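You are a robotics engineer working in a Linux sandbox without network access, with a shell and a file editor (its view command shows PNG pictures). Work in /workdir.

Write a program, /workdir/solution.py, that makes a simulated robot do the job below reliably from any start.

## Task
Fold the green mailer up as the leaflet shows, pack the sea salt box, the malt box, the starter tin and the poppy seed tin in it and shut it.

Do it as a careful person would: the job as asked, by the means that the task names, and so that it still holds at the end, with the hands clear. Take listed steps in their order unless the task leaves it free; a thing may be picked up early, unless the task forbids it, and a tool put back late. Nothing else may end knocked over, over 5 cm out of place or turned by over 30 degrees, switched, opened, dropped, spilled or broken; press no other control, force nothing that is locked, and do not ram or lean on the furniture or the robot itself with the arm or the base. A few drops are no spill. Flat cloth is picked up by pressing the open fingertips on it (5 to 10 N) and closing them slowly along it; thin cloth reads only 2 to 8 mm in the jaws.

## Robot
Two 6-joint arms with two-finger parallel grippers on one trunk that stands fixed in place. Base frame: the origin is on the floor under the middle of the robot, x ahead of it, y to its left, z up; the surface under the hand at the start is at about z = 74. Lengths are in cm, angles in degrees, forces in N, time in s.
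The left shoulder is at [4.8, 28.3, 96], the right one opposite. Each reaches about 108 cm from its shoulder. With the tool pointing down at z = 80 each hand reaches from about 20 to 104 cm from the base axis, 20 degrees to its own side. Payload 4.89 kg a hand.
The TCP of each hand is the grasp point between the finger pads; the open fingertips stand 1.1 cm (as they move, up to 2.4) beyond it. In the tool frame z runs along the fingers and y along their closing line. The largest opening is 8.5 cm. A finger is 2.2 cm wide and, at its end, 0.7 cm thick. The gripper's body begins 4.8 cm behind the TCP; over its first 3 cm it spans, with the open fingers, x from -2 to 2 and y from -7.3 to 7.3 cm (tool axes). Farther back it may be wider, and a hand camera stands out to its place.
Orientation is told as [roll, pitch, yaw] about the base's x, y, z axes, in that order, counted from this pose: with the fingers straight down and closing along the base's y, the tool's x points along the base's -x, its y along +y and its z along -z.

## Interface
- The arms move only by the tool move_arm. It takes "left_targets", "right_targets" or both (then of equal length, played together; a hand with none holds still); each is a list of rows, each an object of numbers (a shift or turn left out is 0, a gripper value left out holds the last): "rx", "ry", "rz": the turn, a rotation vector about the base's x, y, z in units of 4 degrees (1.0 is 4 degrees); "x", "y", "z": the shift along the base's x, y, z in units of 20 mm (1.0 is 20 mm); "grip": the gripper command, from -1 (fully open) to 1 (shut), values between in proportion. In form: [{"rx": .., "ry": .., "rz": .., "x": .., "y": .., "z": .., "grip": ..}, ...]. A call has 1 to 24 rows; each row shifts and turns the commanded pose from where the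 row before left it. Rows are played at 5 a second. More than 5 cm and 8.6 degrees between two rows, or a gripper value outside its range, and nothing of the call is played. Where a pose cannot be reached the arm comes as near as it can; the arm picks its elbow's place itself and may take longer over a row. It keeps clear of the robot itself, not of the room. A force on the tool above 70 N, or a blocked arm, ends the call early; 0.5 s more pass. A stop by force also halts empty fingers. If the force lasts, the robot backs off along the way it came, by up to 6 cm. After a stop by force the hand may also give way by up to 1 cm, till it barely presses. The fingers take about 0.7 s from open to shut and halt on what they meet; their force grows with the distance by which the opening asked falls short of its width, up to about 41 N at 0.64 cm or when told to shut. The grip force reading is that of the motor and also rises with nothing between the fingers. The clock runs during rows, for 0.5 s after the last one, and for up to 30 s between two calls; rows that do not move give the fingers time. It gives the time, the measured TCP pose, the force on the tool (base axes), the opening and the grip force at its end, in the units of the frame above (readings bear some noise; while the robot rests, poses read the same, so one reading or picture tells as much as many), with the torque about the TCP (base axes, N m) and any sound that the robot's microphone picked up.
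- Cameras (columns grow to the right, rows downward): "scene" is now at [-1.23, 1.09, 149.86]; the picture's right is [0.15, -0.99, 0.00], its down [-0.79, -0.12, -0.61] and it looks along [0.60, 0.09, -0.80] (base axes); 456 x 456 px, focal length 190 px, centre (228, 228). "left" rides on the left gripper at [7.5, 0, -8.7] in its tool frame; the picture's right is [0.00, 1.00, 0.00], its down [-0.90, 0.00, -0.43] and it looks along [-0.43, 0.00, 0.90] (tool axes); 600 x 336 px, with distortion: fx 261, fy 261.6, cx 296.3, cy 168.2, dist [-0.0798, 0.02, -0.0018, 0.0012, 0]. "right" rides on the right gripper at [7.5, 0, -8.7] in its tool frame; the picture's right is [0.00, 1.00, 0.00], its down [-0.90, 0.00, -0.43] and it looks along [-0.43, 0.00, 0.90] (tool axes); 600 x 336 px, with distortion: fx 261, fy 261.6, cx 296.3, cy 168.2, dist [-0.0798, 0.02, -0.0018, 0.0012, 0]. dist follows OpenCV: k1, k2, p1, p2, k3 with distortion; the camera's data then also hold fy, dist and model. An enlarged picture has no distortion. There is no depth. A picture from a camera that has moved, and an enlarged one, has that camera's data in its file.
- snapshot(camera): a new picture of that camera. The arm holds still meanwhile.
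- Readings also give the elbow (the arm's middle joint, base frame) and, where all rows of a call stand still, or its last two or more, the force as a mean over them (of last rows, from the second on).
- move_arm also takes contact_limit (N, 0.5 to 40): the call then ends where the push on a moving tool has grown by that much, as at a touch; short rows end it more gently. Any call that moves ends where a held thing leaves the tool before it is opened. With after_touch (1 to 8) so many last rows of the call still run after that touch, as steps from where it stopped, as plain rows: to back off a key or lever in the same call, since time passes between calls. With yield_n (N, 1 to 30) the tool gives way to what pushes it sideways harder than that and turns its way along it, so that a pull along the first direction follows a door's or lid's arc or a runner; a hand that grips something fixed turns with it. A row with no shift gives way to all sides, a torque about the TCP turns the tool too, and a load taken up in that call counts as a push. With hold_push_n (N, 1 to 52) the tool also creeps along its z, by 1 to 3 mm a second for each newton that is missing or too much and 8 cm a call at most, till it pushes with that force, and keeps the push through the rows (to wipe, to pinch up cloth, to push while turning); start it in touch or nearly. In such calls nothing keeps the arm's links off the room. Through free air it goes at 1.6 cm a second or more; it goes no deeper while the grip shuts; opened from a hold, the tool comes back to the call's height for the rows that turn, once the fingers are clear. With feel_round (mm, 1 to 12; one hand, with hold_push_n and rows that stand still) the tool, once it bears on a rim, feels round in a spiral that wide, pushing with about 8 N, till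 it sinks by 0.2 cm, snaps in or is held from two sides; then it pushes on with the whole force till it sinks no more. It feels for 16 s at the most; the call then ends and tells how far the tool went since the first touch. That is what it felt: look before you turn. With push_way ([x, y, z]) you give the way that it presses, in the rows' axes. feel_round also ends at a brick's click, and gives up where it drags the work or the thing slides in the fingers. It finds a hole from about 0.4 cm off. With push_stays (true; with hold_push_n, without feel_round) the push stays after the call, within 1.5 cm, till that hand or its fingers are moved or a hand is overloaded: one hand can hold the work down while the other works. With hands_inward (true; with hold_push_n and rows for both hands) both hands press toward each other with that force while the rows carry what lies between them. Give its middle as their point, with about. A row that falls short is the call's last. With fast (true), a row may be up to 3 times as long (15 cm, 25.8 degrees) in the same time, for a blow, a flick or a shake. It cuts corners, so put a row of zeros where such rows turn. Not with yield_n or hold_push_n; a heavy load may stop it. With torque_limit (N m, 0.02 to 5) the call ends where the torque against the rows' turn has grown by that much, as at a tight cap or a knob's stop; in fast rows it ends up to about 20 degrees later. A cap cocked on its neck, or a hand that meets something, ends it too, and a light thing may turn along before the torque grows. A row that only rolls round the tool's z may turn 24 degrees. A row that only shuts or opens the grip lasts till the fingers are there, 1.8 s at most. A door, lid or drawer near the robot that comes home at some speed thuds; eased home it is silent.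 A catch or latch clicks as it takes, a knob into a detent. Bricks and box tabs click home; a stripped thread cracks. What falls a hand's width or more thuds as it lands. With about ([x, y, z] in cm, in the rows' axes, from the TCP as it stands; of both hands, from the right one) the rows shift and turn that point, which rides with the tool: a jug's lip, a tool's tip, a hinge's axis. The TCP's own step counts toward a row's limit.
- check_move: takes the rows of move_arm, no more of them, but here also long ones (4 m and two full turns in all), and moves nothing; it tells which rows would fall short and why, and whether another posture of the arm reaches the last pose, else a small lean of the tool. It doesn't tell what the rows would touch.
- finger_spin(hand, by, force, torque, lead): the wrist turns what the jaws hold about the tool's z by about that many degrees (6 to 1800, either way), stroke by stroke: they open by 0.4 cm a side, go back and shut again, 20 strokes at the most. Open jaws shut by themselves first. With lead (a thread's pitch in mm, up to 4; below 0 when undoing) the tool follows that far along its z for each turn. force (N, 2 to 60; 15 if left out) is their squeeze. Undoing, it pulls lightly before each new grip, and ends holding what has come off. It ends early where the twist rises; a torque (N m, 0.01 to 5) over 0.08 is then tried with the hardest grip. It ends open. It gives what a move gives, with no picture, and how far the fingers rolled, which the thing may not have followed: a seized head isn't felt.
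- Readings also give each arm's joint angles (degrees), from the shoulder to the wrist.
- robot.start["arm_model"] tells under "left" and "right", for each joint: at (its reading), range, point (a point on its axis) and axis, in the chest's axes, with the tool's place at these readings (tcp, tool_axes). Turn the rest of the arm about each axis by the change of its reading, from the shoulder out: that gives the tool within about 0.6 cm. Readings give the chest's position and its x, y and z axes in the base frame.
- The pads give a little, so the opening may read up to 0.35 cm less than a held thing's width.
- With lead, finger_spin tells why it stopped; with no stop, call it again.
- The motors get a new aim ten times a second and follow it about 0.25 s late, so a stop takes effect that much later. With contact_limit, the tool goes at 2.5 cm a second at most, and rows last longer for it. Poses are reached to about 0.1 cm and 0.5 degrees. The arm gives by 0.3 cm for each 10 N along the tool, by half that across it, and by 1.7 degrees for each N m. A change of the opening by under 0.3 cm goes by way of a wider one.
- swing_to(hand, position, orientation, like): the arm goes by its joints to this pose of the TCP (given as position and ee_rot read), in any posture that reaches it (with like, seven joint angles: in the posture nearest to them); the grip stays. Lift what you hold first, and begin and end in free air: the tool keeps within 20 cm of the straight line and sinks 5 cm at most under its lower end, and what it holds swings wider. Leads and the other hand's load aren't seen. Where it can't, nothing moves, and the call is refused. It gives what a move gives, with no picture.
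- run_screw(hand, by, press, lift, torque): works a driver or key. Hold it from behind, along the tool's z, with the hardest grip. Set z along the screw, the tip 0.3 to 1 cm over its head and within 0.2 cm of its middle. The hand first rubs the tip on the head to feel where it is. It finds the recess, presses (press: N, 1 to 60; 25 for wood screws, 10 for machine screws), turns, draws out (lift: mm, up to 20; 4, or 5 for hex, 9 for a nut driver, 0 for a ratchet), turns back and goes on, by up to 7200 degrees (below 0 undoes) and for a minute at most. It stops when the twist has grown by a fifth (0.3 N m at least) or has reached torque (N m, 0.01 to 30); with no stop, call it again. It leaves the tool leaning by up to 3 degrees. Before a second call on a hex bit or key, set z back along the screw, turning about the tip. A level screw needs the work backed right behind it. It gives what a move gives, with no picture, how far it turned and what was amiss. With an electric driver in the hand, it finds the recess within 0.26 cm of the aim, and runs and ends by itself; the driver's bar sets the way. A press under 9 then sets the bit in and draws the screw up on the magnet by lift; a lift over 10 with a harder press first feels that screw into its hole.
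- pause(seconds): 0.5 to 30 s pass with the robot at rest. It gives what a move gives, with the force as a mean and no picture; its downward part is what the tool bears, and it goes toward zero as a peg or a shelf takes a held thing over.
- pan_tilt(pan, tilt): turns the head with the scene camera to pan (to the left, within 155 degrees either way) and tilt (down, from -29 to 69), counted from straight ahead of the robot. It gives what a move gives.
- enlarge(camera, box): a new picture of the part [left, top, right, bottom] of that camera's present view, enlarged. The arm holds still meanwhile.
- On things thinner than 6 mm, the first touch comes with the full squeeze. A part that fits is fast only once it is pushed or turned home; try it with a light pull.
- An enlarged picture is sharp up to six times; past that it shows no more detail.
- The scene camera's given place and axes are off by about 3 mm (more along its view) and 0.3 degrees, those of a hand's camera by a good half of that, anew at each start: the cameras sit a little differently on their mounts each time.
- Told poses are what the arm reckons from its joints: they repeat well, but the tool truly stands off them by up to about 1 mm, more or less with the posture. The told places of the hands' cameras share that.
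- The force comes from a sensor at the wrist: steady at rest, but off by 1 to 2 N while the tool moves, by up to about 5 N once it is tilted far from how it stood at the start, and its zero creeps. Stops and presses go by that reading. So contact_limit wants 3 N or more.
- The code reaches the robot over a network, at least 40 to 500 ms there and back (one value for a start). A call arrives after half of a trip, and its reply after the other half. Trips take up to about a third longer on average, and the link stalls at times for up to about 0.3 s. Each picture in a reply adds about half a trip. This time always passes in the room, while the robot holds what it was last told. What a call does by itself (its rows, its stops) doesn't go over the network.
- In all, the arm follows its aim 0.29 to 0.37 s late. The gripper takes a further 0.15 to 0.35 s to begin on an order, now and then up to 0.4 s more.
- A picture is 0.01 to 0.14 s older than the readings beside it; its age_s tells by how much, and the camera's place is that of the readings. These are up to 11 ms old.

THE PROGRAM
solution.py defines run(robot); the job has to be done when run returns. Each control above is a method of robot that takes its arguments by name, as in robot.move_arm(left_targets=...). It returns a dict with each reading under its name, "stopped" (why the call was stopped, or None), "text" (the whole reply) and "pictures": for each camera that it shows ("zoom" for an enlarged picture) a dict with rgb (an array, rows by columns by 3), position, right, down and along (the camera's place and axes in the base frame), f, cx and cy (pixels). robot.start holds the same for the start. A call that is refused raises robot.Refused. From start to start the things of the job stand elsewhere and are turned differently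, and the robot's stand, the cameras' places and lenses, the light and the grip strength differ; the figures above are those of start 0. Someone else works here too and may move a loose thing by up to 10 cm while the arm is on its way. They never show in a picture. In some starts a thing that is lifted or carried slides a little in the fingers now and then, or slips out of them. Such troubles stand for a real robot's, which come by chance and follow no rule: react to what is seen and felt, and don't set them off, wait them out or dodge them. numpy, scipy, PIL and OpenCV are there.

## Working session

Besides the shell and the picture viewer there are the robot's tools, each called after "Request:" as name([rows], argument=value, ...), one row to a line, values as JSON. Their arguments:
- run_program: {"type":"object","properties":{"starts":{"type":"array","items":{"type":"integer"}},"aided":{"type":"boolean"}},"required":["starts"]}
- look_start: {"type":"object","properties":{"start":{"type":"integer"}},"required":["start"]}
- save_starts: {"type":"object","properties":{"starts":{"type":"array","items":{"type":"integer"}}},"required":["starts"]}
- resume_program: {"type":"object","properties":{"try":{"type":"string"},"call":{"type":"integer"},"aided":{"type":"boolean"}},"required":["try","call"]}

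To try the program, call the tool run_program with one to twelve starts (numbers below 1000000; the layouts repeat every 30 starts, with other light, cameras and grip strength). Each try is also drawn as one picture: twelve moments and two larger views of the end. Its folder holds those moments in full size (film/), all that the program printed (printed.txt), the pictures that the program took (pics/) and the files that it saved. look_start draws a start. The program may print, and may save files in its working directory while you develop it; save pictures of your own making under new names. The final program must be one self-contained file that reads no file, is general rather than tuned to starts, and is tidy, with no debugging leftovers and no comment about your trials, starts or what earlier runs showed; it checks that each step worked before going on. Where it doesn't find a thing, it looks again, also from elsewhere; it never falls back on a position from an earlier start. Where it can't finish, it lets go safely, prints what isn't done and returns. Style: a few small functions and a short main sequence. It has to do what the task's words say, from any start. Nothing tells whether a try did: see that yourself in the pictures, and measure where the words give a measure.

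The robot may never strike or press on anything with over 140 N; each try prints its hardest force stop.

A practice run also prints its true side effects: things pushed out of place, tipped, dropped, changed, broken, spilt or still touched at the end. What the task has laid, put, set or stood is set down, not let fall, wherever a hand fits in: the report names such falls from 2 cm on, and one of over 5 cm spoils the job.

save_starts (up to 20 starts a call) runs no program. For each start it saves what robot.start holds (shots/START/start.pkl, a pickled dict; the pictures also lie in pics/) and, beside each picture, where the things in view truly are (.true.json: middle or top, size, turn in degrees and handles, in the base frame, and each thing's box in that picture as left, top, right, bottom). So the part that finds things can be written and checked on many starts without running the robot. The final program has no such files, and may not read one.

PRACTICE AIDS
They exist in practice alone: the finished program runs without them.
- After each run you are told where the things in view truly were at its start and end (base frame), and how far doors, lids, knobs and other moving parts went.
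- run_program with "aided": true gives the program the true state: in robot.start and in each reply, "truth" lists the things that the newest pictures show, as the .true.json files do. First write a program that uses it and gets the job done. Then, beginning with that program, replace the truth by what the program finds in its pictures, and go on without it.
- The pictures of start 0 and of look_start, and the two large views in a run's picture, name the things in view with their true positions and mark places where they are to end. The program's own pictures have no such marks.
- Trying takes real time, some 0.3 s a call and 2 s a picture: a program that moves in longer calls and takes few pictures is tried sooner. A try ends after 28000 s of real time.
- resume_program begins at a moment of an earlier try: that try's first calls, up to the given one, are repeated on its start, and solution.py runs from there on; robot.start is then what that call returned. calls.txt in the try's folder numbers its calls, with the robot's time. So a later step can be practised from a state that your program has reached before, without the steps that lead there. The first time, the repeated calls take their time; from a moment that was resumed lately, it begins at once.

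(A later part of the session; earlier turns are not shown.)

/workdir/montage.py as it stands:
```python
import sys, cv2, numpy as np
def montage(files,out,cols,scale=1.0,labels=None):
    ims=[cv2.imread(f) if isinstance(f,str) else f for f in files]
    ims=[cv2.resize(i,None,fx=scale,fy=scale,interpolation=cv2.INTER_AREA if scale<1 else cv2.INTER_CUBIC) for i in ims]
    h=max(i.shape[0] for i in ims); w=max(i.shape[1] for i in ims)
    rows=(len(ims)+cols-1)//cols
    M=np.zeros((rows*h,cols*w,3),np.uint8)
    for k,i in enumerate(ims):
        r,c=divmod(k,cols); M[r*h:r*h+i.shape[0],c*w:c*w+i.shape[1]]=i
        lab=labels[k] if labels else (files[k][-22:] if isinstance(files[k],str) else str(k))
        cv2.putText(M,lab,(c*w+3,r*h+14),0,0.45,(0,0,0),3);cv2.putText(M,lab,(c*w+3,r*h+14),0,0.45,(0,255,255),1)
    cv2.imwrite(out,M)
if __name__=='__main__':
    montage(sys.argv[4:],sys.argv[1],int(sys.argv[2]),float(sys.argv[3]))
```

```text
truly, at the end (base frame, cm): green mailer middle [73.7, -2.4, 74.1], turned -97.0 degrees; sea salt box middle [74.5, 0.7, 75.2], turned 173.0 degrees; green mailer inside top [74.1, -2.4, 74.3], turned -97.0 degrees; malt box middle [73.5, -5.2, 75.2], turned -7.0 degrees; starter tin middle [74.3, 0.8, 77.1], turned 57.0 degrees; green mailer left wall top middle [74.7, 6.6, 80.3], turned to 82.4 degrees (shut 90.0, open 0.0); green mailer right wall top middle [72.6, -11.3, 80.3], turned to 81.1 degrees (shut 90.0, open 0.0); green mailer left front ear middle [71.4, 7.0, 77.3], turned to 89.7 degrees (shut 90.0, open 0.0); green mailer right front ear middle [69.2, -10.9, 77.3], turned to 89.5 degrees (shut 90.0, open 0.0); green mailer left outer wall middle [74.8, 6.9, 77.2], turned to 89.6 degrees (shut 90.0, open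 0.0); green mailer right outer wall middle [72.6, -11.7, 77.2], turned to 89.6 degrees (shut 90.0, open 0.0); green mailer left inner wall middle [74.7, 6.2, 77.3], turned to 96.9 degrees (shut 90.0, open 0.0); green mailer left lid wing middle [74.7, 5.8, 77.8], turned to 89.0 degrees (shut 90.0, open 0.0); green mailer right inner wall middle [72.6, -11.0, 77.4], turned to 98.1 degrees (shut 90.0, open 0.0); green mailer right lid wing middle [72.8, -10.0, 77.8], turned to 103.2 degrees (shut 90.0, open 0.0); blue handle middle [70.9, 46.0, 77.0], turned 0.0 degrees
truly, parts that move: green mailer right inner wall turns from 90 (shut) to 0 (open) degrees: -0 at the start, -0 to 109.1 on the way, 98.1 at the end; green mailer right wall top turns from 90 (shut) to 0 (open) degrees: -0 at the start, -0 to 99 on the way, 81.1 at the end; green mailer right back ear turns from 90 (shut) to 0 (open) degrees: 0 at the start, -70.3 to 157.8 on the way, 89.5 at the end; green mailer right outer wall turns from 90 (shut) to 0 (open) degrees: -0 at the start, -0 to 90.4 on the way, 89.6 at the end; green mailer right lid wing turns from 90 (shut) to 0 (open) degrees: 0 at the start, 0 to 172 on the way, 103.2 at the end; green mailer right front ear turns from 90 (shut) to 0 (open) degrees: -0 at the start, -0 to 167.2 on the way, 89.5 at the end; green mailer back wall turns from 90 (shut) to 0 (open) degrees: -0 at the start, -0.2 to 161.1 on the way, 91.3 at the end; green mailer tuck flap turns from 90 (shut) to 0 (open) degrees: -0 at the start, -0 to 112.5 on the way, 88.1 at the end
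ALL DONE err [0.04 0.03] -0.4 | BW=91 FW=83 LBE=90 LFE=90 LIW=97 LLW=89 LOW=90 LWT=82 LID=91 RBE=90 RFE=90 RIW=98 RLW=103 ROW=90 RWT=81 TF=88 sea [-3.2 0.4 1.2] malt[2.8 0.1 1.2] star[-3.3 0.2 3.1] popp[3.2 -0.0 3.1]

start 495: the program ran to its end; ended at 666 s after 317 calls; force stops 0; side effects: none; picture: runs/113_start495/film.png
truly, at the start (base frame, cm): green mailer middle [74.9, -10.8, 74.1], turned -111.0 degrees; sea salt box middle [85.9, 18.6, 74.9], turned 160.0 degrees; green mailer inside top [75.3, -10.9, 74.3], turned -111.0 degrees; malt box middle [73.2, -38.1, 74.9], turned 157.0 degrees; starter tin middle [69.2, 27.4, 74.9], turned -33.0 degrees; poppy seed tin middle [101.4, -38.0, 74.9], turned 55.0 degrees; green mailer right inner wall middle [68.1, -28.6, 74.1], turned to 0.0 degrees (shut 90.0, open 0.0); green mailer right front ear middle [63.1, -18.4, 74.1], turned to -0.0 degrees (shut 90.0, open 0.0); green mailer right wall top middle [69.3, -25.5, 74.1], turned to 0.0 degrees (shut 90.0, open 0.0); green mailer right outer wall middle [70.5, -22.3, 74.1], turned to -0.0 degrees (shut 90.0, open 0.0); blue handle middle [70.9, 36.0, 77.0], turned 0.0 degrees; green mailer left front ear middle [71.2, 2.8, 74.1], turned to -0.0 degrees (shut 90.0, open 0.0); green mailer right back ear middle [78.6, -24.3, 74.1], turned to 0.0 degrees (shut 90.0, open 0.0); green mailer front wall middle [67.0, -7.8, 74.1], turned to 0.0 degrees (shut 90.0, open 0.0); yellow handle middle [69.9, 44.5, 77.0], turned 0.0 degrees; red handle middle [80.9, 35.0, 77.0], turned 0.0 degrees
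truly, at the end (base frame, cm): green mailer middle [73.9, -7.9, 74.1], turned -96.0 degrees; sea salt box middle [75.0, -4.5, 75.2], turned 174.0 degrees; green mailer inside top [74.3, -7.9, 74.3], turned -96.0 degrees; malt box middle [74.0, -10.6, 75.2], turned 173.0 degrees; starter tin middle [75.1, -4.4, 77.1], turned -81.0 degrees; blue handle middle [70.9, 36.0, 77.0], turned 0.0 degrees; green mailer left wall top middle [74.9, 1.1, 80.2], turned to 93.9 degrees (shut 90.0, open 0.0); green mailer right wall top middle [72.9, -16.8, 80.3], turned to 81.1 degrees (shut 90.0, open 0.0); green mailer left front ear middle [71.6, 1.4, 77.3], turned to 89.4 degrees (shut 90.0, open 0.0); green mailer right front ear middle [69.6, -16.5, 77.3], turned to 89.4 degrees (shut 90.0, open 0.0); green mailer left outer wall middle [74.9, 1.4, 77.2], turned to 89.6 degrees (shut 90.0, open 0.0); red handle middle [80.9, 35.0, 77.0], turned 0.0 degrees; green mailer right outer wall middle [72.8, -17.2, 77.2], turned to 89.6 degrees (shut 90.0, open 0.0); green mailer left inner wall middle [74.9, 0.7, 77.2], turned to 85.4 degrees (shut 90.0, open 0.0); green mailer left lid wing middle [74.9, 0.3, 77.8], turned to 89.0 degrees (shut 90.0, open 0.0); green mailer right inner wall middle [72.9, -16.5, 77.4], turned to 98.1 degrees (shut 90.0, open 0.0)
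truly, parts that move: green mailer right inner wall turns from 90 (shut) to 0 (open) degrees: 0 at the start, 0 to 107.3 on the way, 98.1 at the end; green mailer right front ear turns from 90 (shut) to 0 (open) degrees: -0 at the start, -0 to 167.7 on the way, 89.4 at the end; green mailer right wall top turns from 90 (shut) to 0 (open) degrees: 0 at the start, 0 to 97.9 on the way, 81.1 at the end; green mailer right outer wall turns from 90 (shut) to 0 (open) degrees: -0 at the start, -0 to 90.3 on the way, 89.6 at the end; green mailer left front ear turns from 90 (shut) to 0 (open) degrees: -0 at the start, -0 to 168.5 on the way, 89.4 at the end; green mailer right back ear turns from 90 (shut) to 0 (open) degrees: 0 at the start, -51 to 156.3 on the way, 89.5 at the end; green mailer front wall turns from 90 (shut) to 0 (open) degrees: 0 at the start, -2.9 to 89.9 on the way, 84.8 at the end; green mailer back wall turns from 90 (shut) to 0 (open) degrees: -0 at the start, -0.3 to 155.3 on the way, 91.3 at the end
ALL DONE err [0.17 0.02] -0.4 | BW=91 FW=85 LBE=90 LFE=89 LIW=85 LLW=89 LOW=90 LWT=94 LID=91 RBE=90 RFE=89 RIW=98 RLW=103 ROW=90 RWT=81 TF=88 sea [-3.7 0.7 1.2] malt[2.5 0.4 1.2] star[-3.8 0.8 3.1] popp[2.8 0.1 3.1]

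start 502: the program ran to its end; ended at 677 s after 354 calls; force stops 0; side effects: none; picture: runs/113_start502/film.png
truly, at the start (base frame, cm): green mailer middle [72.0, -8.6, 74.1], turned -97.0 degrees; sea salt box middle [85.0, 26.3, 74.9], turned -107.0 degrees; green mailer inside top [72.4, -8.7, 74.3], turned -97.0 degrees; malt box middle [89.0, -40.3, 74.9], turned -107.0 degrees; starter tin middle [94.1, 10.9, 74.9], turned 95.0 degrees; poppy seed tin middle [69.2, -41.5, 74.9], turned 11.0 degrees; green mailer right inner wall middle [69.6, -27.6, 74.1], turned to 0.0 degrees (shut 90.0, open 0.0); green mailer right wall top middle [70.0, -24.3, 74.1], turned to 0.0 degrees (shut 90.0, open 0.0); green mailer right front ear middle [62.3, -18.9, 74.1], turned to -0.0 degrees (shut 90.0, open 0.0); green mailer right outer wall middle [70.5, -20.9, 74.1], turned to -0.0 degrees (shut 90.0, open 0.0); green mailer right back ear middle [78.8, -20.9, 74.1], turned to 0.0 degrees (shut 90.0, open 0.0); green mailer front wall middle [63.6, -7.6, 74.1], turned to 0.0 degrees (shut 90.0, open 0.0)
truly, at the end (base frame, cm): green mailer middle [73.4, -6.7, 74.1], turned -96.0 degrees; sea salt box middle [74.5, -3.6, 75.2], turned 174.0 degrees; green mailer inside top [73.8, -6.8, 74.3], turned -96.0 degrees; malt box middle [73.5, -9.5, 75.2], turned 174.0 degrees; starter tin middle [74.4, -3.4, 77.1], turned 78.0 degrees; blue handle middle [70.9, 36.0, 77.0], turned 0.0 degrees; green mailer left wall top middle [74.4, 2.2, 80.2], turned to 93.9 degrees (shut 90.0, open 0.0); green mailer right wall top middle [72.4, -15.7, 80.3], turned to 80.8 degrees (shut 90.0, open 0.0); green mailer left front ear middle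 [71.1, 2.6, 77.3], turned to 89.4 degrees (shut 90.0, open 0.0); red handle middle [80.9, 35.0, 77.0], turned 0.0 degrees; green mailer right front ear middle [69.1, -15.3, 77.3], turned to 89.4 degrees (shut 90.0, open 0.0); green mailer left outer wall middle [74.4, 2.6, 77.2], turned to 89.6 degrees (shut 90.0, open 0.0); green mailer right outer wall middle [72.4, -16.0, 77.2], turned to 89.6 degrees (shut 90.0, open 0.0); green mailer left inner wall middle [74.3, 1.8, 77.2], turned to 85.4 degrees (shut 90.0, open 0.0); green mailer left lid wing middle [74.4, 1.4, 77.8], turned to 89.0 degrees (shut 90.0, open 0.0); green mailer right inner wall middle [72.5, -15.3, 77.4], turned to 98.4 degrees (shut 90.0, open 0.0)
truly, parts that move: green mailer right inner wall turns from 90 (shut) to 0 (open) degrees: 0 at the start, 0 to 109.5 on the way, 98.4 at the end; green mailer right wall top turns from 90 (shut) to 0 (open) degrees: 0 at the start, 0 to 98.1 on the way, 80.8 at the end; green mailer right front ear turns from 90 (shut) to 0 (open) degrees: -0 at the start, -0 to 167.3 on the way, 89.4 at the end; green mailer right outer wall turns from 90 (shut) to 0 (open) degrees: -0 at the start, -0 to 90 on the way, 89.6 at the end; green mailer right back ear turns from 90 (shut) to 0 (open) degrees: 0 at the start, -68.6 to 158 on the way, 89.5 at the end; green mailer front wall turns from 90 (shut) to 0 (open) degrees: 0 at the start, -3 to 89.7 on the way, 84.8 at the end; green mailer back wall turns from 90 (shut) to 0 (open) degrees: -0 at the start, -0.3 to 160.6 on the way, 91.3 at the end; green mailer right lid wing turns from 90 (shut) to 0 (open) degrees: 0 at the start, 0 to 172 on the way, 103.2 at the end
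ALL DONE err [0.12 0.05] -0.5 | BW=91 FW=85 LBE=90 LFE=89 LIW=85 LLW=89 LOW=90 LWT=94 LID=91 RBE=90 RFE=89 RIW=98 RLW=103 ROW=90 RWT=81 TF=88 sea [-3.3 0.7 1.2] malt[2.6 0.4 1.2] star[-3.5 0.6 3.1] popp[3.2 0.1 3.1]

start 509: the program ran to its end; ended at 645 s after 327 calls; force stops 0; side effects: none; picture: runs/113_start509/film.png
truly, at the start (base frame, cm): green mailer middle [71.7, -2.0, 74.1], turned -108.0 degrees; sea salt box middle [83.9, 25.4, 74.9], turned -82.0 degrees; green mailer inside top [72.1, -2.2, 74.3], turned -108.0 degrees; malt box middle [85.7, -37.2, 74.9], turned 107.0 degrees; starter tin middle [66.4, 22.0, 74.9], turned 131.0 degrees; poppy seed tin middle [76.4, -37.3, 74.9], turned -77.0 degrees; green mailer right inner wall middle [66.0, -20.3, 74.1], turned to 0.0 degrees (shut 90.0, open 0.0); green mailer left front ear middle [67.2, 11.3, 74.1], turned to -0.0 degrees (shut 90.0, open 0.0); green mailer right wall top middle [67.0, -17.1, 74.1], turned to 0.0 degrees (shut 90.0, open 0.0); blue handle middle [70.9, 41.0, 77.0], turned 0.0 degrees; green mailer right outer wall middle [68.0, -13.9, 74.1], turned to -0.0 degrees (shut 90.0, open 0.0); green mailer right front ear middle [60.4, -10.4, 74.1], turned to -0.0 degrees (shut 90.0, open 0.0); green mailer left inner wall middle [77.5, 16.2, 74.1], turned to 0.0 degrees (shut 90.0, open 0.0); green mailer left wall top middle [76.5, 13.0, 74.1], turned to 0.0 degrees (shut 90.0, open 0.0); green mailer left outer wall middle [75.4, 9.8, 74.1], turned to -0.0 degrees (shut 90.0, open 0.0); green mailer front wall middle [63.7, 0.5, 74.1], turned to 0.0 degrees (shut 90.0, open 0.0)
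truly, at the end (base frame, cm): green mailer middle [73.8, -5.3, 74.1], turned -93.0 degrees; sea salt box middle [74.6, -2.0, 75.2], turned -5.0 degrees; green mailer inside top [74.2, -5.3, 74.3], turned -93.0 degrees; malt box middle [73.9, -8.2, 75.2], turned 179.0 degrees; starter tin middle [74.4, -1.4, 77.1], turned 115.0 degrees; green mailer left wall top middle [74.3, 3.7, 80.2], turned to 93.9 degrees (shut 90.0, open 0.0); green mailer right wall top middle [73.3, -14.3, 80.3], turned to 81.6 degrees (shut 90.0, open 0.0); green mailer left front ear middle [71.0, 3.9, 77.3], turned to 89.4 degrees (shut 90.0, open 0.0); green mailer right front ear middle [70.0, -14.1, 77.3], turned to 89.4 degrees (shut 90.0, open 0.0); blue handle middle [70.9, 41.0, 77.0], turned 0.0 degrees; green mailer left outer wall middle [74.3, 4.0, 77.2], turned to 89.6 degrees (shut 90.0, open 0.0); green mailer right outer wall middle [73.3, -14.6, 77.2], turned to 89.6 degrees (shut 90.0, open 0.0); green mailer left inner wall middle [74.3, 3.3, 77.2], turned to 85.5 degrees (shut 90.0, open 0.0); green mailer left lid wing middle [74.3, 2.9, 77.8], turned to 89.0 degrees (shut 90.0, open 0.0); green mailer right inner wall middle [73.4, -13.9, 77.4], turned to 97.6 degrees (shut 90.0, open 0.0); green mailer right lid wing middle [73.5, -13.0, 77.8], turned to 103.3 degrees (shut 90.0, open 0.0)
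truly, parts that move: green mailer right inner wall turns from 90 (shut) to 0 (open) degrees: 0 at the start, 0 to 104.1 on the way, 97.6 at the end; green mailer left front ear turns from 90 (shut) to 0 (open) degrees: -0 at the start, -0 to 166.6 on the way, 89.4 at the end; green mailer right wall top turns from 90 (shut) to 0 (open) degrees: 0 at the start, 0 to 98.7 on the way, 81.6 at the end; green mailer right outer wall turns from 90 (shut) to 0 (open) degrees: -0 at the start, -0 to 90.2 on the way, 89.6 at the end; green mailer right front ear turns from 90 (shut) to 0 (open) degrees: -0 at the start, -0 to 168.4 on the way, 89.4 at the end; green mailer left inner wall turns from 90 (shut) to 0 (open) degrees: 0 at the start, 0 to 103.8 on the way, 85.5 at the end; green mailer left wall top turns from 90 (shut) to 0 (open) degrees: 0 at the start, -0.5 to 99 on the way, 93.9 at the end; green mailer left outer wall turns from 90 (shut) to 0 (open) degrees: -0 at the start, -0 to 90.3 on the way, 89.6 at the end
ALL DONE err [0.04 0.03] -0.2 | BW=91 FW=85 LBE=90 LFE=89 LIW=86 LLW=89 LOW=90 LWT=94 LID=91 RBE=90 RFE=89 RIW=98 RLW=103 ROW=90 RWT=82 TF=88 sea [-3.4 0.6 1.2] malt[2.9 0.2 1.2] star[-4.0 0.4 3.1] popp[3.1 -0.1 3.1]

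start 516: the program ran to its end; ended at 682 s after 326 calls; force stops 0; side effects: none; picture: runs/113_start516/film.png
truly, at the start (base frame, cm): green mailer middle [76.6, -12.7, 74.1], turned -56.0 degrees; sea salt box middle [72.1, 14.5, 74.9], turned 76.0 degrees; green mailer inside top [76.9, -12.5, 74.3], turned -56.0 degrees; malt box middle [100.1, -34.4, 74.9], turned 43.0 degrees; starter tin middle [85.0, 14.9, 74.9], turned 38.0 degrees; poppy seed tin middle [76.3, -41.1, 74.9], turned 7.0 degrees; green mailer left inner wall middle [66.0, 3.2, 74.1], turned to 0.0 degrees (shut 90.0, open 0.0); blue handle middle [70.9, 36.0, 77.0], turned 0.0 degrees; green mailer left wall top middle [67.8, 0.4, 74.1], turned to 0.0 degrees (shut 90.0, open 0.0); green mailer right front ear middle [75.9, -26.8, 74.1], turned to -0.0 degrees (shut 90.0, open 0.0); green mailer left outer wall middle [69.7, -2.4, 74.1], turned to -0.0 degrees (shut 90.0, open 0.0); green mailer left back ear middle [77.2, 1.4, 74.1], turned to 0.0 degrees (shut 90.0, open 0.0); green mailer front wall middle [69.6, -17.4, 74.1], turned to 0.0 degrees (shut 90.0, open 0.0); red handle middle [80.9, 35.0, 77.0], turned 0.0 degrees; green mailer left front ear middle [63.3, -7.8, 74.1], turned to -0.0 degrees (shut 90.0, open 0.0); yellow handle middle [69.9, 44.5, 77.0], turned 0.0 degrees
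truly, at the end (base frame, cm): green mailer middle [73.4, -8.4, 74.1], turned -94.0 degrees; sea salt box middle [73.8, -5.4, 75.2], turned -5.0 degrees; green mailer inside top [73.8, -8.4, 74.3], turned -94.0 degrees; malt box middle [73.4, -11.2, 75.2], turned -3.0 degrees; starter tin middle [73.6, -4.7, 77.1], turned 33.0 degrees; blue handle middle [70.9, 36.0, 77.0], turned 0.0 degrees; green mailer left wall top middle [74.1, 0.6, 80.3], turned to 82.9 degrees (shut 90.0, open 0.0); green mailer right wall top middle [72.7, -17.4, 80.3], turned to 81.4 degrees (shut 90.0, open 0.0); green mailer left front ear middle [70.7, 0.9, 77.3], turned to 89.7 degrees (shut 90.0, open 0.0); green mailer right front ear middle [69.3, -17.1, 77.3], turned to 89.4 degrees (shut 90.0, open 0.0); green mailer left outer wall middle [74.1, 0.9, 77.2], turned to 89.6 degrees (shut 90.0, open 0.0); green mailer right outer wall middle [72.7, -17.7, 77.2], turned to 89.6 degrees (shut 90.0, open 0.0); green mailer left inner wall middle [74.1, 0.2, 77.3], turned to 96.4 degrees (shut 90.0, open 0.0); green mailer right inner wall middle [72.8, -17.0, 77.4], turned to 97.9 degrees (shut 90.0, open 0.0); green mailer left lid wing middle [74.1, -0.2, 77.8], turned to 89.0 degrees (shut 90.0, open 0.0); red handle middle [80.9, 35.0, 77.0], turned 0.0 degrees
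truly, parts that move: green mailer left inner wall turns from 90 (shut) to 0 (open) degrees: 0 at the start, 0 to 109 on the way, 96.4 at the end; green mailer left wall top turns from 90 (shut) to 0 (open) degrees: 0 at the start, -0.6 to 98.9 on the way, 82.9 at the end; green mailer right front ear turns from 90 (shut) to 0 (open) degrees: -0 at the start, -0 to 168.4 on the way, 89.4 at the end; green mailer left outer wall turns from 90 (shut) to 0 (open) degrees: -0 at the start, -0 to 90.1 on the way, 89.6 at the end; green mailer left back ear turns from 90 (shut) to 0 (open) degrees: 0 at the start, -56.2 to 156.8 on the way, 89.5 at the end; green mailer front wall turns from 90 (shut) to 0 (open) degrees: 0 at the start, -2.7 to 89.9 on the way, 82.9 at the end; green mailer left front ear turns from 90 (shut) to 0 (open) degrees: -0 at the start, -0 to 166.7 on the way, 89.7 at the end; green mailer right outer wall turns from 90 (shut) to 0 (open) degrees: -0 at the start, -0 to 90.3 on the way, 89.6 at the end
ALL DONE err [-0.05 0.03] -0.7 | BW=91 FW=83 LBE=90 LFE=90 LIW=96 LLW=89 LOW=90 LWT=83 LID=91 RBE=90 RFE=89 RIW=98 RLW=103 ROW=90 RWT=81 TF=88 sea [-3.0 0.1 1.2] malt[2.8 0.2 1.2] star[-3.7 -0.1 3.1] popp[3.4 0.0 3.1]

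start 523: the program ran to its end; ended at 640 s after 342 calls; force stops 0; side effects: none; picture: runs/113_start523/film.png
truly, at the start (base frame, cm): green mailer middle [73.3, -0.8, 74.1], turned -92.0 degrees; sea salt box middle [98.5, 17.3, 74.9], turned -87.0 degrees; green mailer inside top [73.7, -0.8, 74.3], turned -92.0 degrees; malt box middle [95.3, -21.2, 74.9], turned -102.0 degrees; starter tin middle [73.9, 34.3, 74.9], turned 20.0 degrees; poppy seed tin middle [79.3, -27.0, 74.9], turned -51.0 degrees; green mailer left front ear middle [65.3, 10.8, 74.1], turned to -0.0 degrees (shut 90.0, open 0.0); green mailer left inner wall middle [73.8, 18.3, 74.1], turned to 0.0 degrees (shut 90.0, open 0.0); green mailer left wall top middle [73.7, 14.9, 74.1], turned to 0.0 degrees (shut 90.0, open 0.0); green mailer left outer wall middle [73.6, 11.6, 74.1], turned to -0.0 degrees (shut 90.0, open 0.0); green mailer front wall middle [64.8, -0.6, 74.1], turned to 0.0 degrees (shut 90.0, open 0.0); green mailer right front ear middle [64.6, -11.9, 74.1], turned to -0.0 degrees (shut 90.0, open 0.0); green mailer right inner wall middle [72.7, -19.9, 74.1], turned to 0.0 degrees (shut 90.0, open 0.0); blue handle middle [70.9, 41.0, 77.0], turned 0.0 degrees; green mailer right wall top middle [72.8, -16.6, 74.1], turned to 0.0 degrees (shut 90.0, open 0.0); green mailer right outer wall middle [72.9, -13.2, 74.1], turned to -0.0 degrees (shut 90.0, open 0.0)
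truly, at the end (base frame, cm): green mailer middle [73.2, -0.3, 74.1], turned -98.0 degrees; sea salt box middle [74.6, 2.6, 75.2], turned 171.0 degrees; green mailer inside top [73.6, -0.4, 74.3], turned -98.0 degrees; malt box middle [73.5, -3.0, 75.2], turned 172.0 degrees; starter tin middle [74.5, 3.1, 77.1], turned -65.0 degrees; poppy seed tin middle [73.2, -3.3, 77.1], turned -60.0 degrees; blue handle middle [70.9, 41.0, 77.0], turned 0.0 degrees; red handle middle [80.9, 40.0, 77.0], turned 0.0 degrees; green mailer right wall top middle [72.0, -9.3, 80.3], turned to 80.9 degrees (shut 90.0, open 0.0); green mailer left wall top middle [74.5, 8.6, 80.2], turned to 93.9 degrees (shut 90.0, open 0.0); green mailer right front ear middle [68.7, -8.8, 77.3], turned to 89.4 degrees (shut 90.0, open 0.0); green mailer left front ear middle [71.2, 9.0, 77.3], turned to 89.4 degrees (shut 90.0, open 0.0); green mailer right outer wall middle [71.9, -9.6, 77.2], turned to 89.6 degrees (shut 90.0, open 0.0); green mailer left outer wall middle [74.5, 8.9, 77.2], turned to 89.6 degrees (shut 90.0, open 0.0); green mailer right inner wall middle [72.0, -8.9, 77.4], turned to 98.3 degrees (shut 90.0, open 0.0); green mailer left inner wall middle [74.4, 8.2, 77.2], turned to 85.4 degrees (shut 90.0, open 0.0)
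truly, parts that move: green mailer left front ear turns from 90 (shut) to 0 (open) degrees: -0 at the start, -0 to 167.1 on the way, 89.4 at the end; green mailer left inner wall turns from 90 (shut) to 0 (open) degrees: 0 at the start, 0 to 109.1 on the way, 85.4 at the end; green mailer left wall top turns from 90 (shut) to 0 (open) degrees: 0 at the start, -0.5 to 99.2 on the way, 93.9 at the end; green mailer left outer wall turns from 90 (shut) to 0 (open) degrees: -0 at the start, -0 to 90.3 on the way, 89.6 at the end; green mailer front wall turns from 90 (shut) to 0 (open) degrees: 0 at the start, -3 to 90.3 on the way, 84.7 at the end; green mailer right front ear turns from 90 (shut) to 0 (open) degrees: -0 at the start, -0 to 167.8 on the way, 89.4 at the end; green mailer right inner wall turns from 90 (shut) to 0 (open) degrees: 0 at the start, 0 to 109.3 on the way, 98.3 at the end; green mailer right wall top turns from 90 (shut) to 0 (open) degrees: 0 at the start, 0 to 97.7 on the way, 80.9 at the end
ALL DONE err [-0.04 0.06] -0.5 | BW=91 FW=85 LBE=90 LFE=89 LIW=85 LLW=89 LOW=90 LWT=94 LID=91 RBE=90 RFE=89 RIW=98 RLW=103 ROW=90 RWT=81 TF=88 sea [-3.0 0.9 1.2] malt[2.7 0.6 1.2] star[-3.5 0.7 3.1] popp[3.0 0.4 3.1]

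start 530: the program ran to its end; ended at 616 s after 335 calls; force stops 0; side effects: none; picture: runs/113_start530/film.png
truly, at the start (base frame, cm): green mailer middle [76.1, -5.8, 74.1], turned -115.0 degrees; sea salt box middle [72.1, 31.0, 74.9], turned -129.0 degrees; green mailer inside top [76.5, -5.9, 74.3], turned -115.0 degrees; malt box middle [86.9, -35.5, 74.9], turned 171.0 degrees; starter tin middle [89.8, 23.2, 74.9], turned 129.0 degrees; poppy seed tin middle [101.3, -34.0, 74.9], turned 5.0 degrees; green mailer left front ear middle [73.3, 8.0, 74.1], turned to -0.0 degrees (shut 90.0, open 0.0); green mailer front wall middle [68.4, -2.3, 74.1], turned to 0.0 degrees (shut 90.0, open 0.0); green mailer right inner wall middle [68.1, -23.1, 74.1], turned to 0.0 degrees (shut 90.0, open 0.0); green mailer left outer wall middle [81.3, 5.5, 74.1], turned to -0.0 degrees (shut 90.0, open 0.0); green mailer right wall top middle [69.5, -20.1, 74.1], turned to 0.0 degrees (shut 90.0, open 0.0); green mailer left wall top middle [82.7, 8.6, 74.1], turned to 0.0 degrees (shut 90.0, open 0.0); green mailer left inner wall middle [84.0, 11.6, 74.1], turned to 0.0 degrees (shut 90.0, open 0.0); green mailer right outer wall middle [70.9, -17.0, 74.1], turned to -0.0 degrees (shut 90.0, open 0.0); blue handle middle [75.9, 41.0, 77.0], turned 0.0 degrees; green mailer right back ear middle [78.9, -19.6, 74.1], turned to 0.0 degrees (shut 90.0, open 0.0)
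truly, at the end (base frame, cm): green mailer middle [78.9, -3.1, 74.1], turned -94.0 degrees; sea salt box middle [79.1, -0.1, 75.2], turned 176.0 degrees; green mailer inside top [79.3, -3.1, 74.3], turned -94.0 degrees; malt box middle [79.0, -5.9, 75.2], turned 178.0 degrees; starter tin middle [79.4, 0.4, 77.1], turned 119.0 degrees; poppy seed tin middle [78.8, -6.3, 77.1], turned -1.0 degrees; blue handle middle [75.9, 41.0, 77.0], turned 0.0 degrees; green mailer left wall top middle [79.5, 5.9, 80.3], turned to 89.9 degrees (shut 90.0, open 0.0); green mailer right wall top middle [78.2, -12.1, 80.3], turned to 80.9 degrees (shut 90.0, open 0.0); green mailer left front ear middle [76.2, 6.2, 77.3], turned to 89.4 degrees (shut 90.0, open 0.0); green mailer right front ear middle [74.9, -11.8, 77.3], turned to 89.4 degrees (shut 90.0, open 0.0); green mailer left outer wall middle [79.5, 6.3, 77.2], turned to 89.5 degrees (shut 90.0, open 0.0); green mailer right outer wall middle [78.2, -12.4, 77.2], turned to 89.6 degrees (shut 90.0, open 0.0); green mailer left inner wall middle [79.5, 5.5, 77.3], turned to 89.4 degrees (shut 90.0, open 0.0); green mailer right inner wall middle [78.3, -11.7, 77.4], turned to 98.3 degrees (shut 90.0, open 0.0); green mailer left lid wing middle [79.5, 5.1, 77.8], turned to 89.0 degrees (shut 90.0, open 0.0)
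truly, parts that move: green mailer left front ear turns from 90 (shut) to 0 (open) degrees: -0 at the start, -0 to 167 on the way, 89.4 at the end; green mailer front wall turns from 90 (shut) to 0 (open) degrees: 0 at the start, -3 to 89.9 on the way, 83.8 at the end; green mailer right inner wall turns from 90 (shut) to 0 (open) degrees: 0 at the start, 0 to 108.4 on the way, 98.3 at the end; green mailer left outer wall turns from 90 (shut) to 0 (open) degrees: -0 at the start, -0 to 90.3 on the way, 89.5 at the end; green mailer right wall top turns from 90 (shut) to 0 (open) degrees: 0 at the start, 0 to 98.7 on the way, 80.9 at the end; green mailer left wall top turns from 90 (shut) to 0 (open) degrees: 0 at the start, -0.6 to 99.1 on the way, 89.9 at the end; green mailer left inner wall turns from 90 (shut) to 0 (open) degrees: 0 at the start, 0 to 109.5 on the way, 89.4 at the end; green mailer right outer wall turns from 90 (shut) to 0 (open) degrees: -0 at the start, -0 to 90 on the way, 89.6 at the end
ALL DONE err [-0.02 0.07] 0.0 | BW=91 FW=84 LBE=90 LFE=89 LIW=89 LLW=89 LOW=90 LWT=90 LID=91 RBE=90 RFE=89 RIW=98 RLW=103 ROW=90 RWT=81 TF=88 sea [-3.0 -0.1 1.2] malt[2.8 0.2 1.2] star[-3.5 0.2 3.1] popp[3.2 0.0 3.1]
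```

```bash
cd /workdir; sed -n '/SAVED fold_front_wall/,$p' runs/113_start474/log.txt | cut -c1-190; for d in runs/113_* runs/092_* runs/090_*; do echo "$d: $(grep -E 'sprung_open|press_wall|SAVED hand1' $d/log.txt | sed -E 's/.*sprung_open (True|False).*/\1/; s/.*clicks ([0-9]).*/c\1/; s/.*SAVED.*/|/' | tr '\n' ' ')"; done
```

```text
356s #172 SAVED fold_front_wall
369s #177 observe [77.4 -1.4 -88.5] e[-0.0 0.0]0 back=80/80 LBE=100/82
381s #182 observe [77.4 -1.4 -88.4] e[-0.0 0.0]1 back=82/82 LFE=80/88
392s #185 pinch w0.27 g17
397s #189 observe [77.4 -1.4 -88.5] e[-0.0 0.0]1
397s #189 SAVED hand-1
413s #194 observe [77.5 -1.3 -88.2] e[-0.0 0.1]-0 back=79/79 RBE=82/82
425s #199 observe [77.4 -1.3 -88.2] e[0.0 0.0]-0 back=80/80 RFE=104/87
425s #200 observe [77.4 -1.3 -88.2] e[0.0 0.0]-0 back=80/80
449s #209 observe [77.4 -1.4 -88.6] e[0.1 0.0]-1 back=87/90 RO=91/89
466s #216 sprung_open False err [0.09 0.01] -0.6 | BW=87 FW=89 LBE=82 LFE=88 RBE=90 RFE=90 RIW=101 ROW=90 RWT=78
472s #219 press_wall_top clicks 2
481s #222 pinch w0.32 g17
486s #226 observe [77.6 -1.4 -88.7] e[0.1 0.1]0
486s #226 SAVED hand1
486s #227 observe [77.6 -1.4 -88.6] e[0.1 0.1]0 back=87/87
509s #236 observe [77.6 -1.4 -89.5] e[0.0 0.1]-1 back=91/91 LO=95/90
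   stop: stopped in row 24 (left hand): the held thing left the tool
526s #243 sprung_open False err [0.03 0.00] -0.5 | BW=90 FW=89 LBE=90 LFE=90 LIW=110 LOW=90 LWT=69 RBE=90 RFE=90 RIW=98 ROW=90 RWT=82
532s #246 press_wall_top clicks 0
536s #249 press_wall_top clicks 0
556s #256 sprung_open True err [3.23 0.08] -1.5 | BW=90 FW=88 LBE=66 LFE=88 LIW=37 LOW=-15 LWT=6 RBE=90 RFE=90 RIW=98 ROW=90 RWT=83
556s #259 TROUBLE fold_side_walls the mailer is not folded as it should be l[-22.1 0.0 11.0] F[-0 1 -1] w0.4 r[5.1 -5.4 3.7] F[-0 -1 5] w0.3
err [3.23 0.08] -1.5 | BW=90 FW=88 LBE=66 LFE=88 LIW=37 LOW=-15 LWT=6 RBE=90 RFE=90 RIW=98 ROW=90 RWT=83
runs/113_start438: False c2 | False c2 
runs/113_start460: False c2 | False c2 
runs/113_start467: False c2 | False c2 
runs/113_start474: False c2 | False c0 c0 True 
runs/113_start481: False c2 | False c2 
runs/113_start488: False c2 | False c2 
runs/113_start495: False c2 | False c2 
runs/113_start502: False c0 c0 False c2 | False c2 
runs/113_start509: False c2 | False c2 
runs/113_start516: False c2 | False c2 
runs/113_start523: False c2 | False c2 
runs/113_start530: False c2 | True False c2 
runs/092_start131: False c2 | True False c2 
runs/092_start162: 
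runs/092_start198: False c2 | False c2 
runs/092_start219: False c2 | False c2 
runs/092_start250: False c2 | False c2 
runs/092_start281: False c2 | False c2 
runs/092_start312: False c2 | False c2 
runs/092_start37: False c2 | False c2 
runs/090_start30: False c2 | False c2 
runs/090_start33: False c2 | False c2 
runs/090_start34: False c2 | False c2 
runs/090_start35: False c2 | False c2 
runs/090_start36: False c2 | False c2 
runs/090_start37: False c2 | False c0 False c0 False c0 False c0 False c0 False c0 False c0 False c0 
runs/090_start50: False c2 | True False c2 
runs/090_start54: False c2 | False c2 
```

```bash
cd /workdir && P=runs/113_start474/pics; ls $P | grep png | tail -9 | tr '\n' ' '; python montage.py /tmp/m1.png 3 0.9 $(ls $P/*zoom.png | tail -6); cat runs/113_start474/calls.txt | sed -n 236,258p | tr '\n' ';'; echo; sed -n '/SAVED fold_front_wall/,/SAVED hand1/p' runs/113_start502/log.txt | cut -c1-170 | tail -12;  sed -n '/SAVED hand1/,/SAVED fold_side/p' runs/113_start530/log.txt | cut -c1-170
```

```text
267_zoom.png 268_zoom.png 278_zoom.png 285_zoom.png 299_zoom.png 300_zoom.png 301_zoom.png 302_zoom.png 303_zoom.png 236 509.2 s enlarge;237 515.3 s move_arm;238 518.0 s move_arm;239 519.8 s move_arm;240 522.3 s move_arm;241 523.5 s move_arm;242 525.8 s move_arm;243 526.0 s enlarge;244 528.4 s move_arm;245 530.7 s move_arm;246 531.7 s move_arm;247 533.0 s move_arm;248 535.2 s move_arm;249 536.2 s move_arm;250 541.9 s move_arm;251 547.5 s move_arm;252 549.4 s move_arm;253 552.4 s move_arm;254 553.7 s move_arm;255 556.5 s move_arm;256 556.8 s enlarge;257 557.2 s enlarge;258 557.7 s enlarge;
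235s #114 observe [72.2 -6.6 -90.4] e[-0.0 0.1]-0 back=78/78 RBE=81/82
246s #119 observe [72.1 -6.6 -90.4] e[-0.0 0.0]-0 back=80/80 RFE=104/87
246s #120 observe [72.1 -6.6 -90.5] e[-0.0 0.0]-0 back=80/80
266s #129 observe [72.1 -6.7 -90.6] e[0.1 0.0]-1 back=87/90 RO=90/90
283s #136 sprung_open False err [0.08 0.01] -0.6 | BW=86 FW=90 LBE=82 LFE=85 RBE=89 RFE=89 RIW=100 ROW=89 RWT=73
289s #139 press_wall_top clicks 0
293s #142 press_wall_top clicks 0
312s #149 sprung_open False err [0.08 0.01] -0.6 | BW=84 FW=89 LBE=82 LFE=85 RBE=90 RFE=90 RIW=102 ROW=90 RWT=77
318s #152 press_wall_top clicks 2
326s #155 pinch w0.33 g22
331s #159 observe [72.3 -6.7 -90.7] e[0.1 0.1]-1
331s #159 SAVED hand1
289s #140 SAVED hand1
289s #141 observe [77.4 -3.1 -89.0] e[-0.0 0.1]0 back=86/86
310s #150 observe [77.3 -3.2 -90.8] e[0.1 -0.1]-2 back=55/91 LO=96/89
310s #151 observe [77.3 -3.2 -90.7] e[0.1 -0.1]-2 back=90/91
318s #154 observe [77.3 -3.3 -91.0] e[0.2 0.0]-2 back=90/91 LO=96/90
   stop: stopped in row 24 (left hand): the held thing left the tool
333s #161 sprung_open True err [0.17 -0.08] -2.0 | BW=90 FW=89 LBE=89 LFE=87 LIW=48 LOW=61 LWT=55 RBE=90 RFE=90 RIW=99 ROW=90 RWT=81
333s #162 observe [77.6 -3.2 -89.7] e[0.1 0.2]-1 back=89/90
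355s #170 sprung_open False err [0.07 0.16] -0.7 | BW=90 FW=89 LBE=90 LFE=90 LIW=102 LOW=90 LWT=77 RBE=90 RFE=90 RIW=99 ROW=90 RWT=81
361s #173 press_wall_top clicks 2
367s #177 observe [77.4 -3.1 -89.0] e[0.0 0.0]-0 back=90/90 front=88/89 LO=88/90 RO=89/90
367s #177 SAVED fold_side_walls
```

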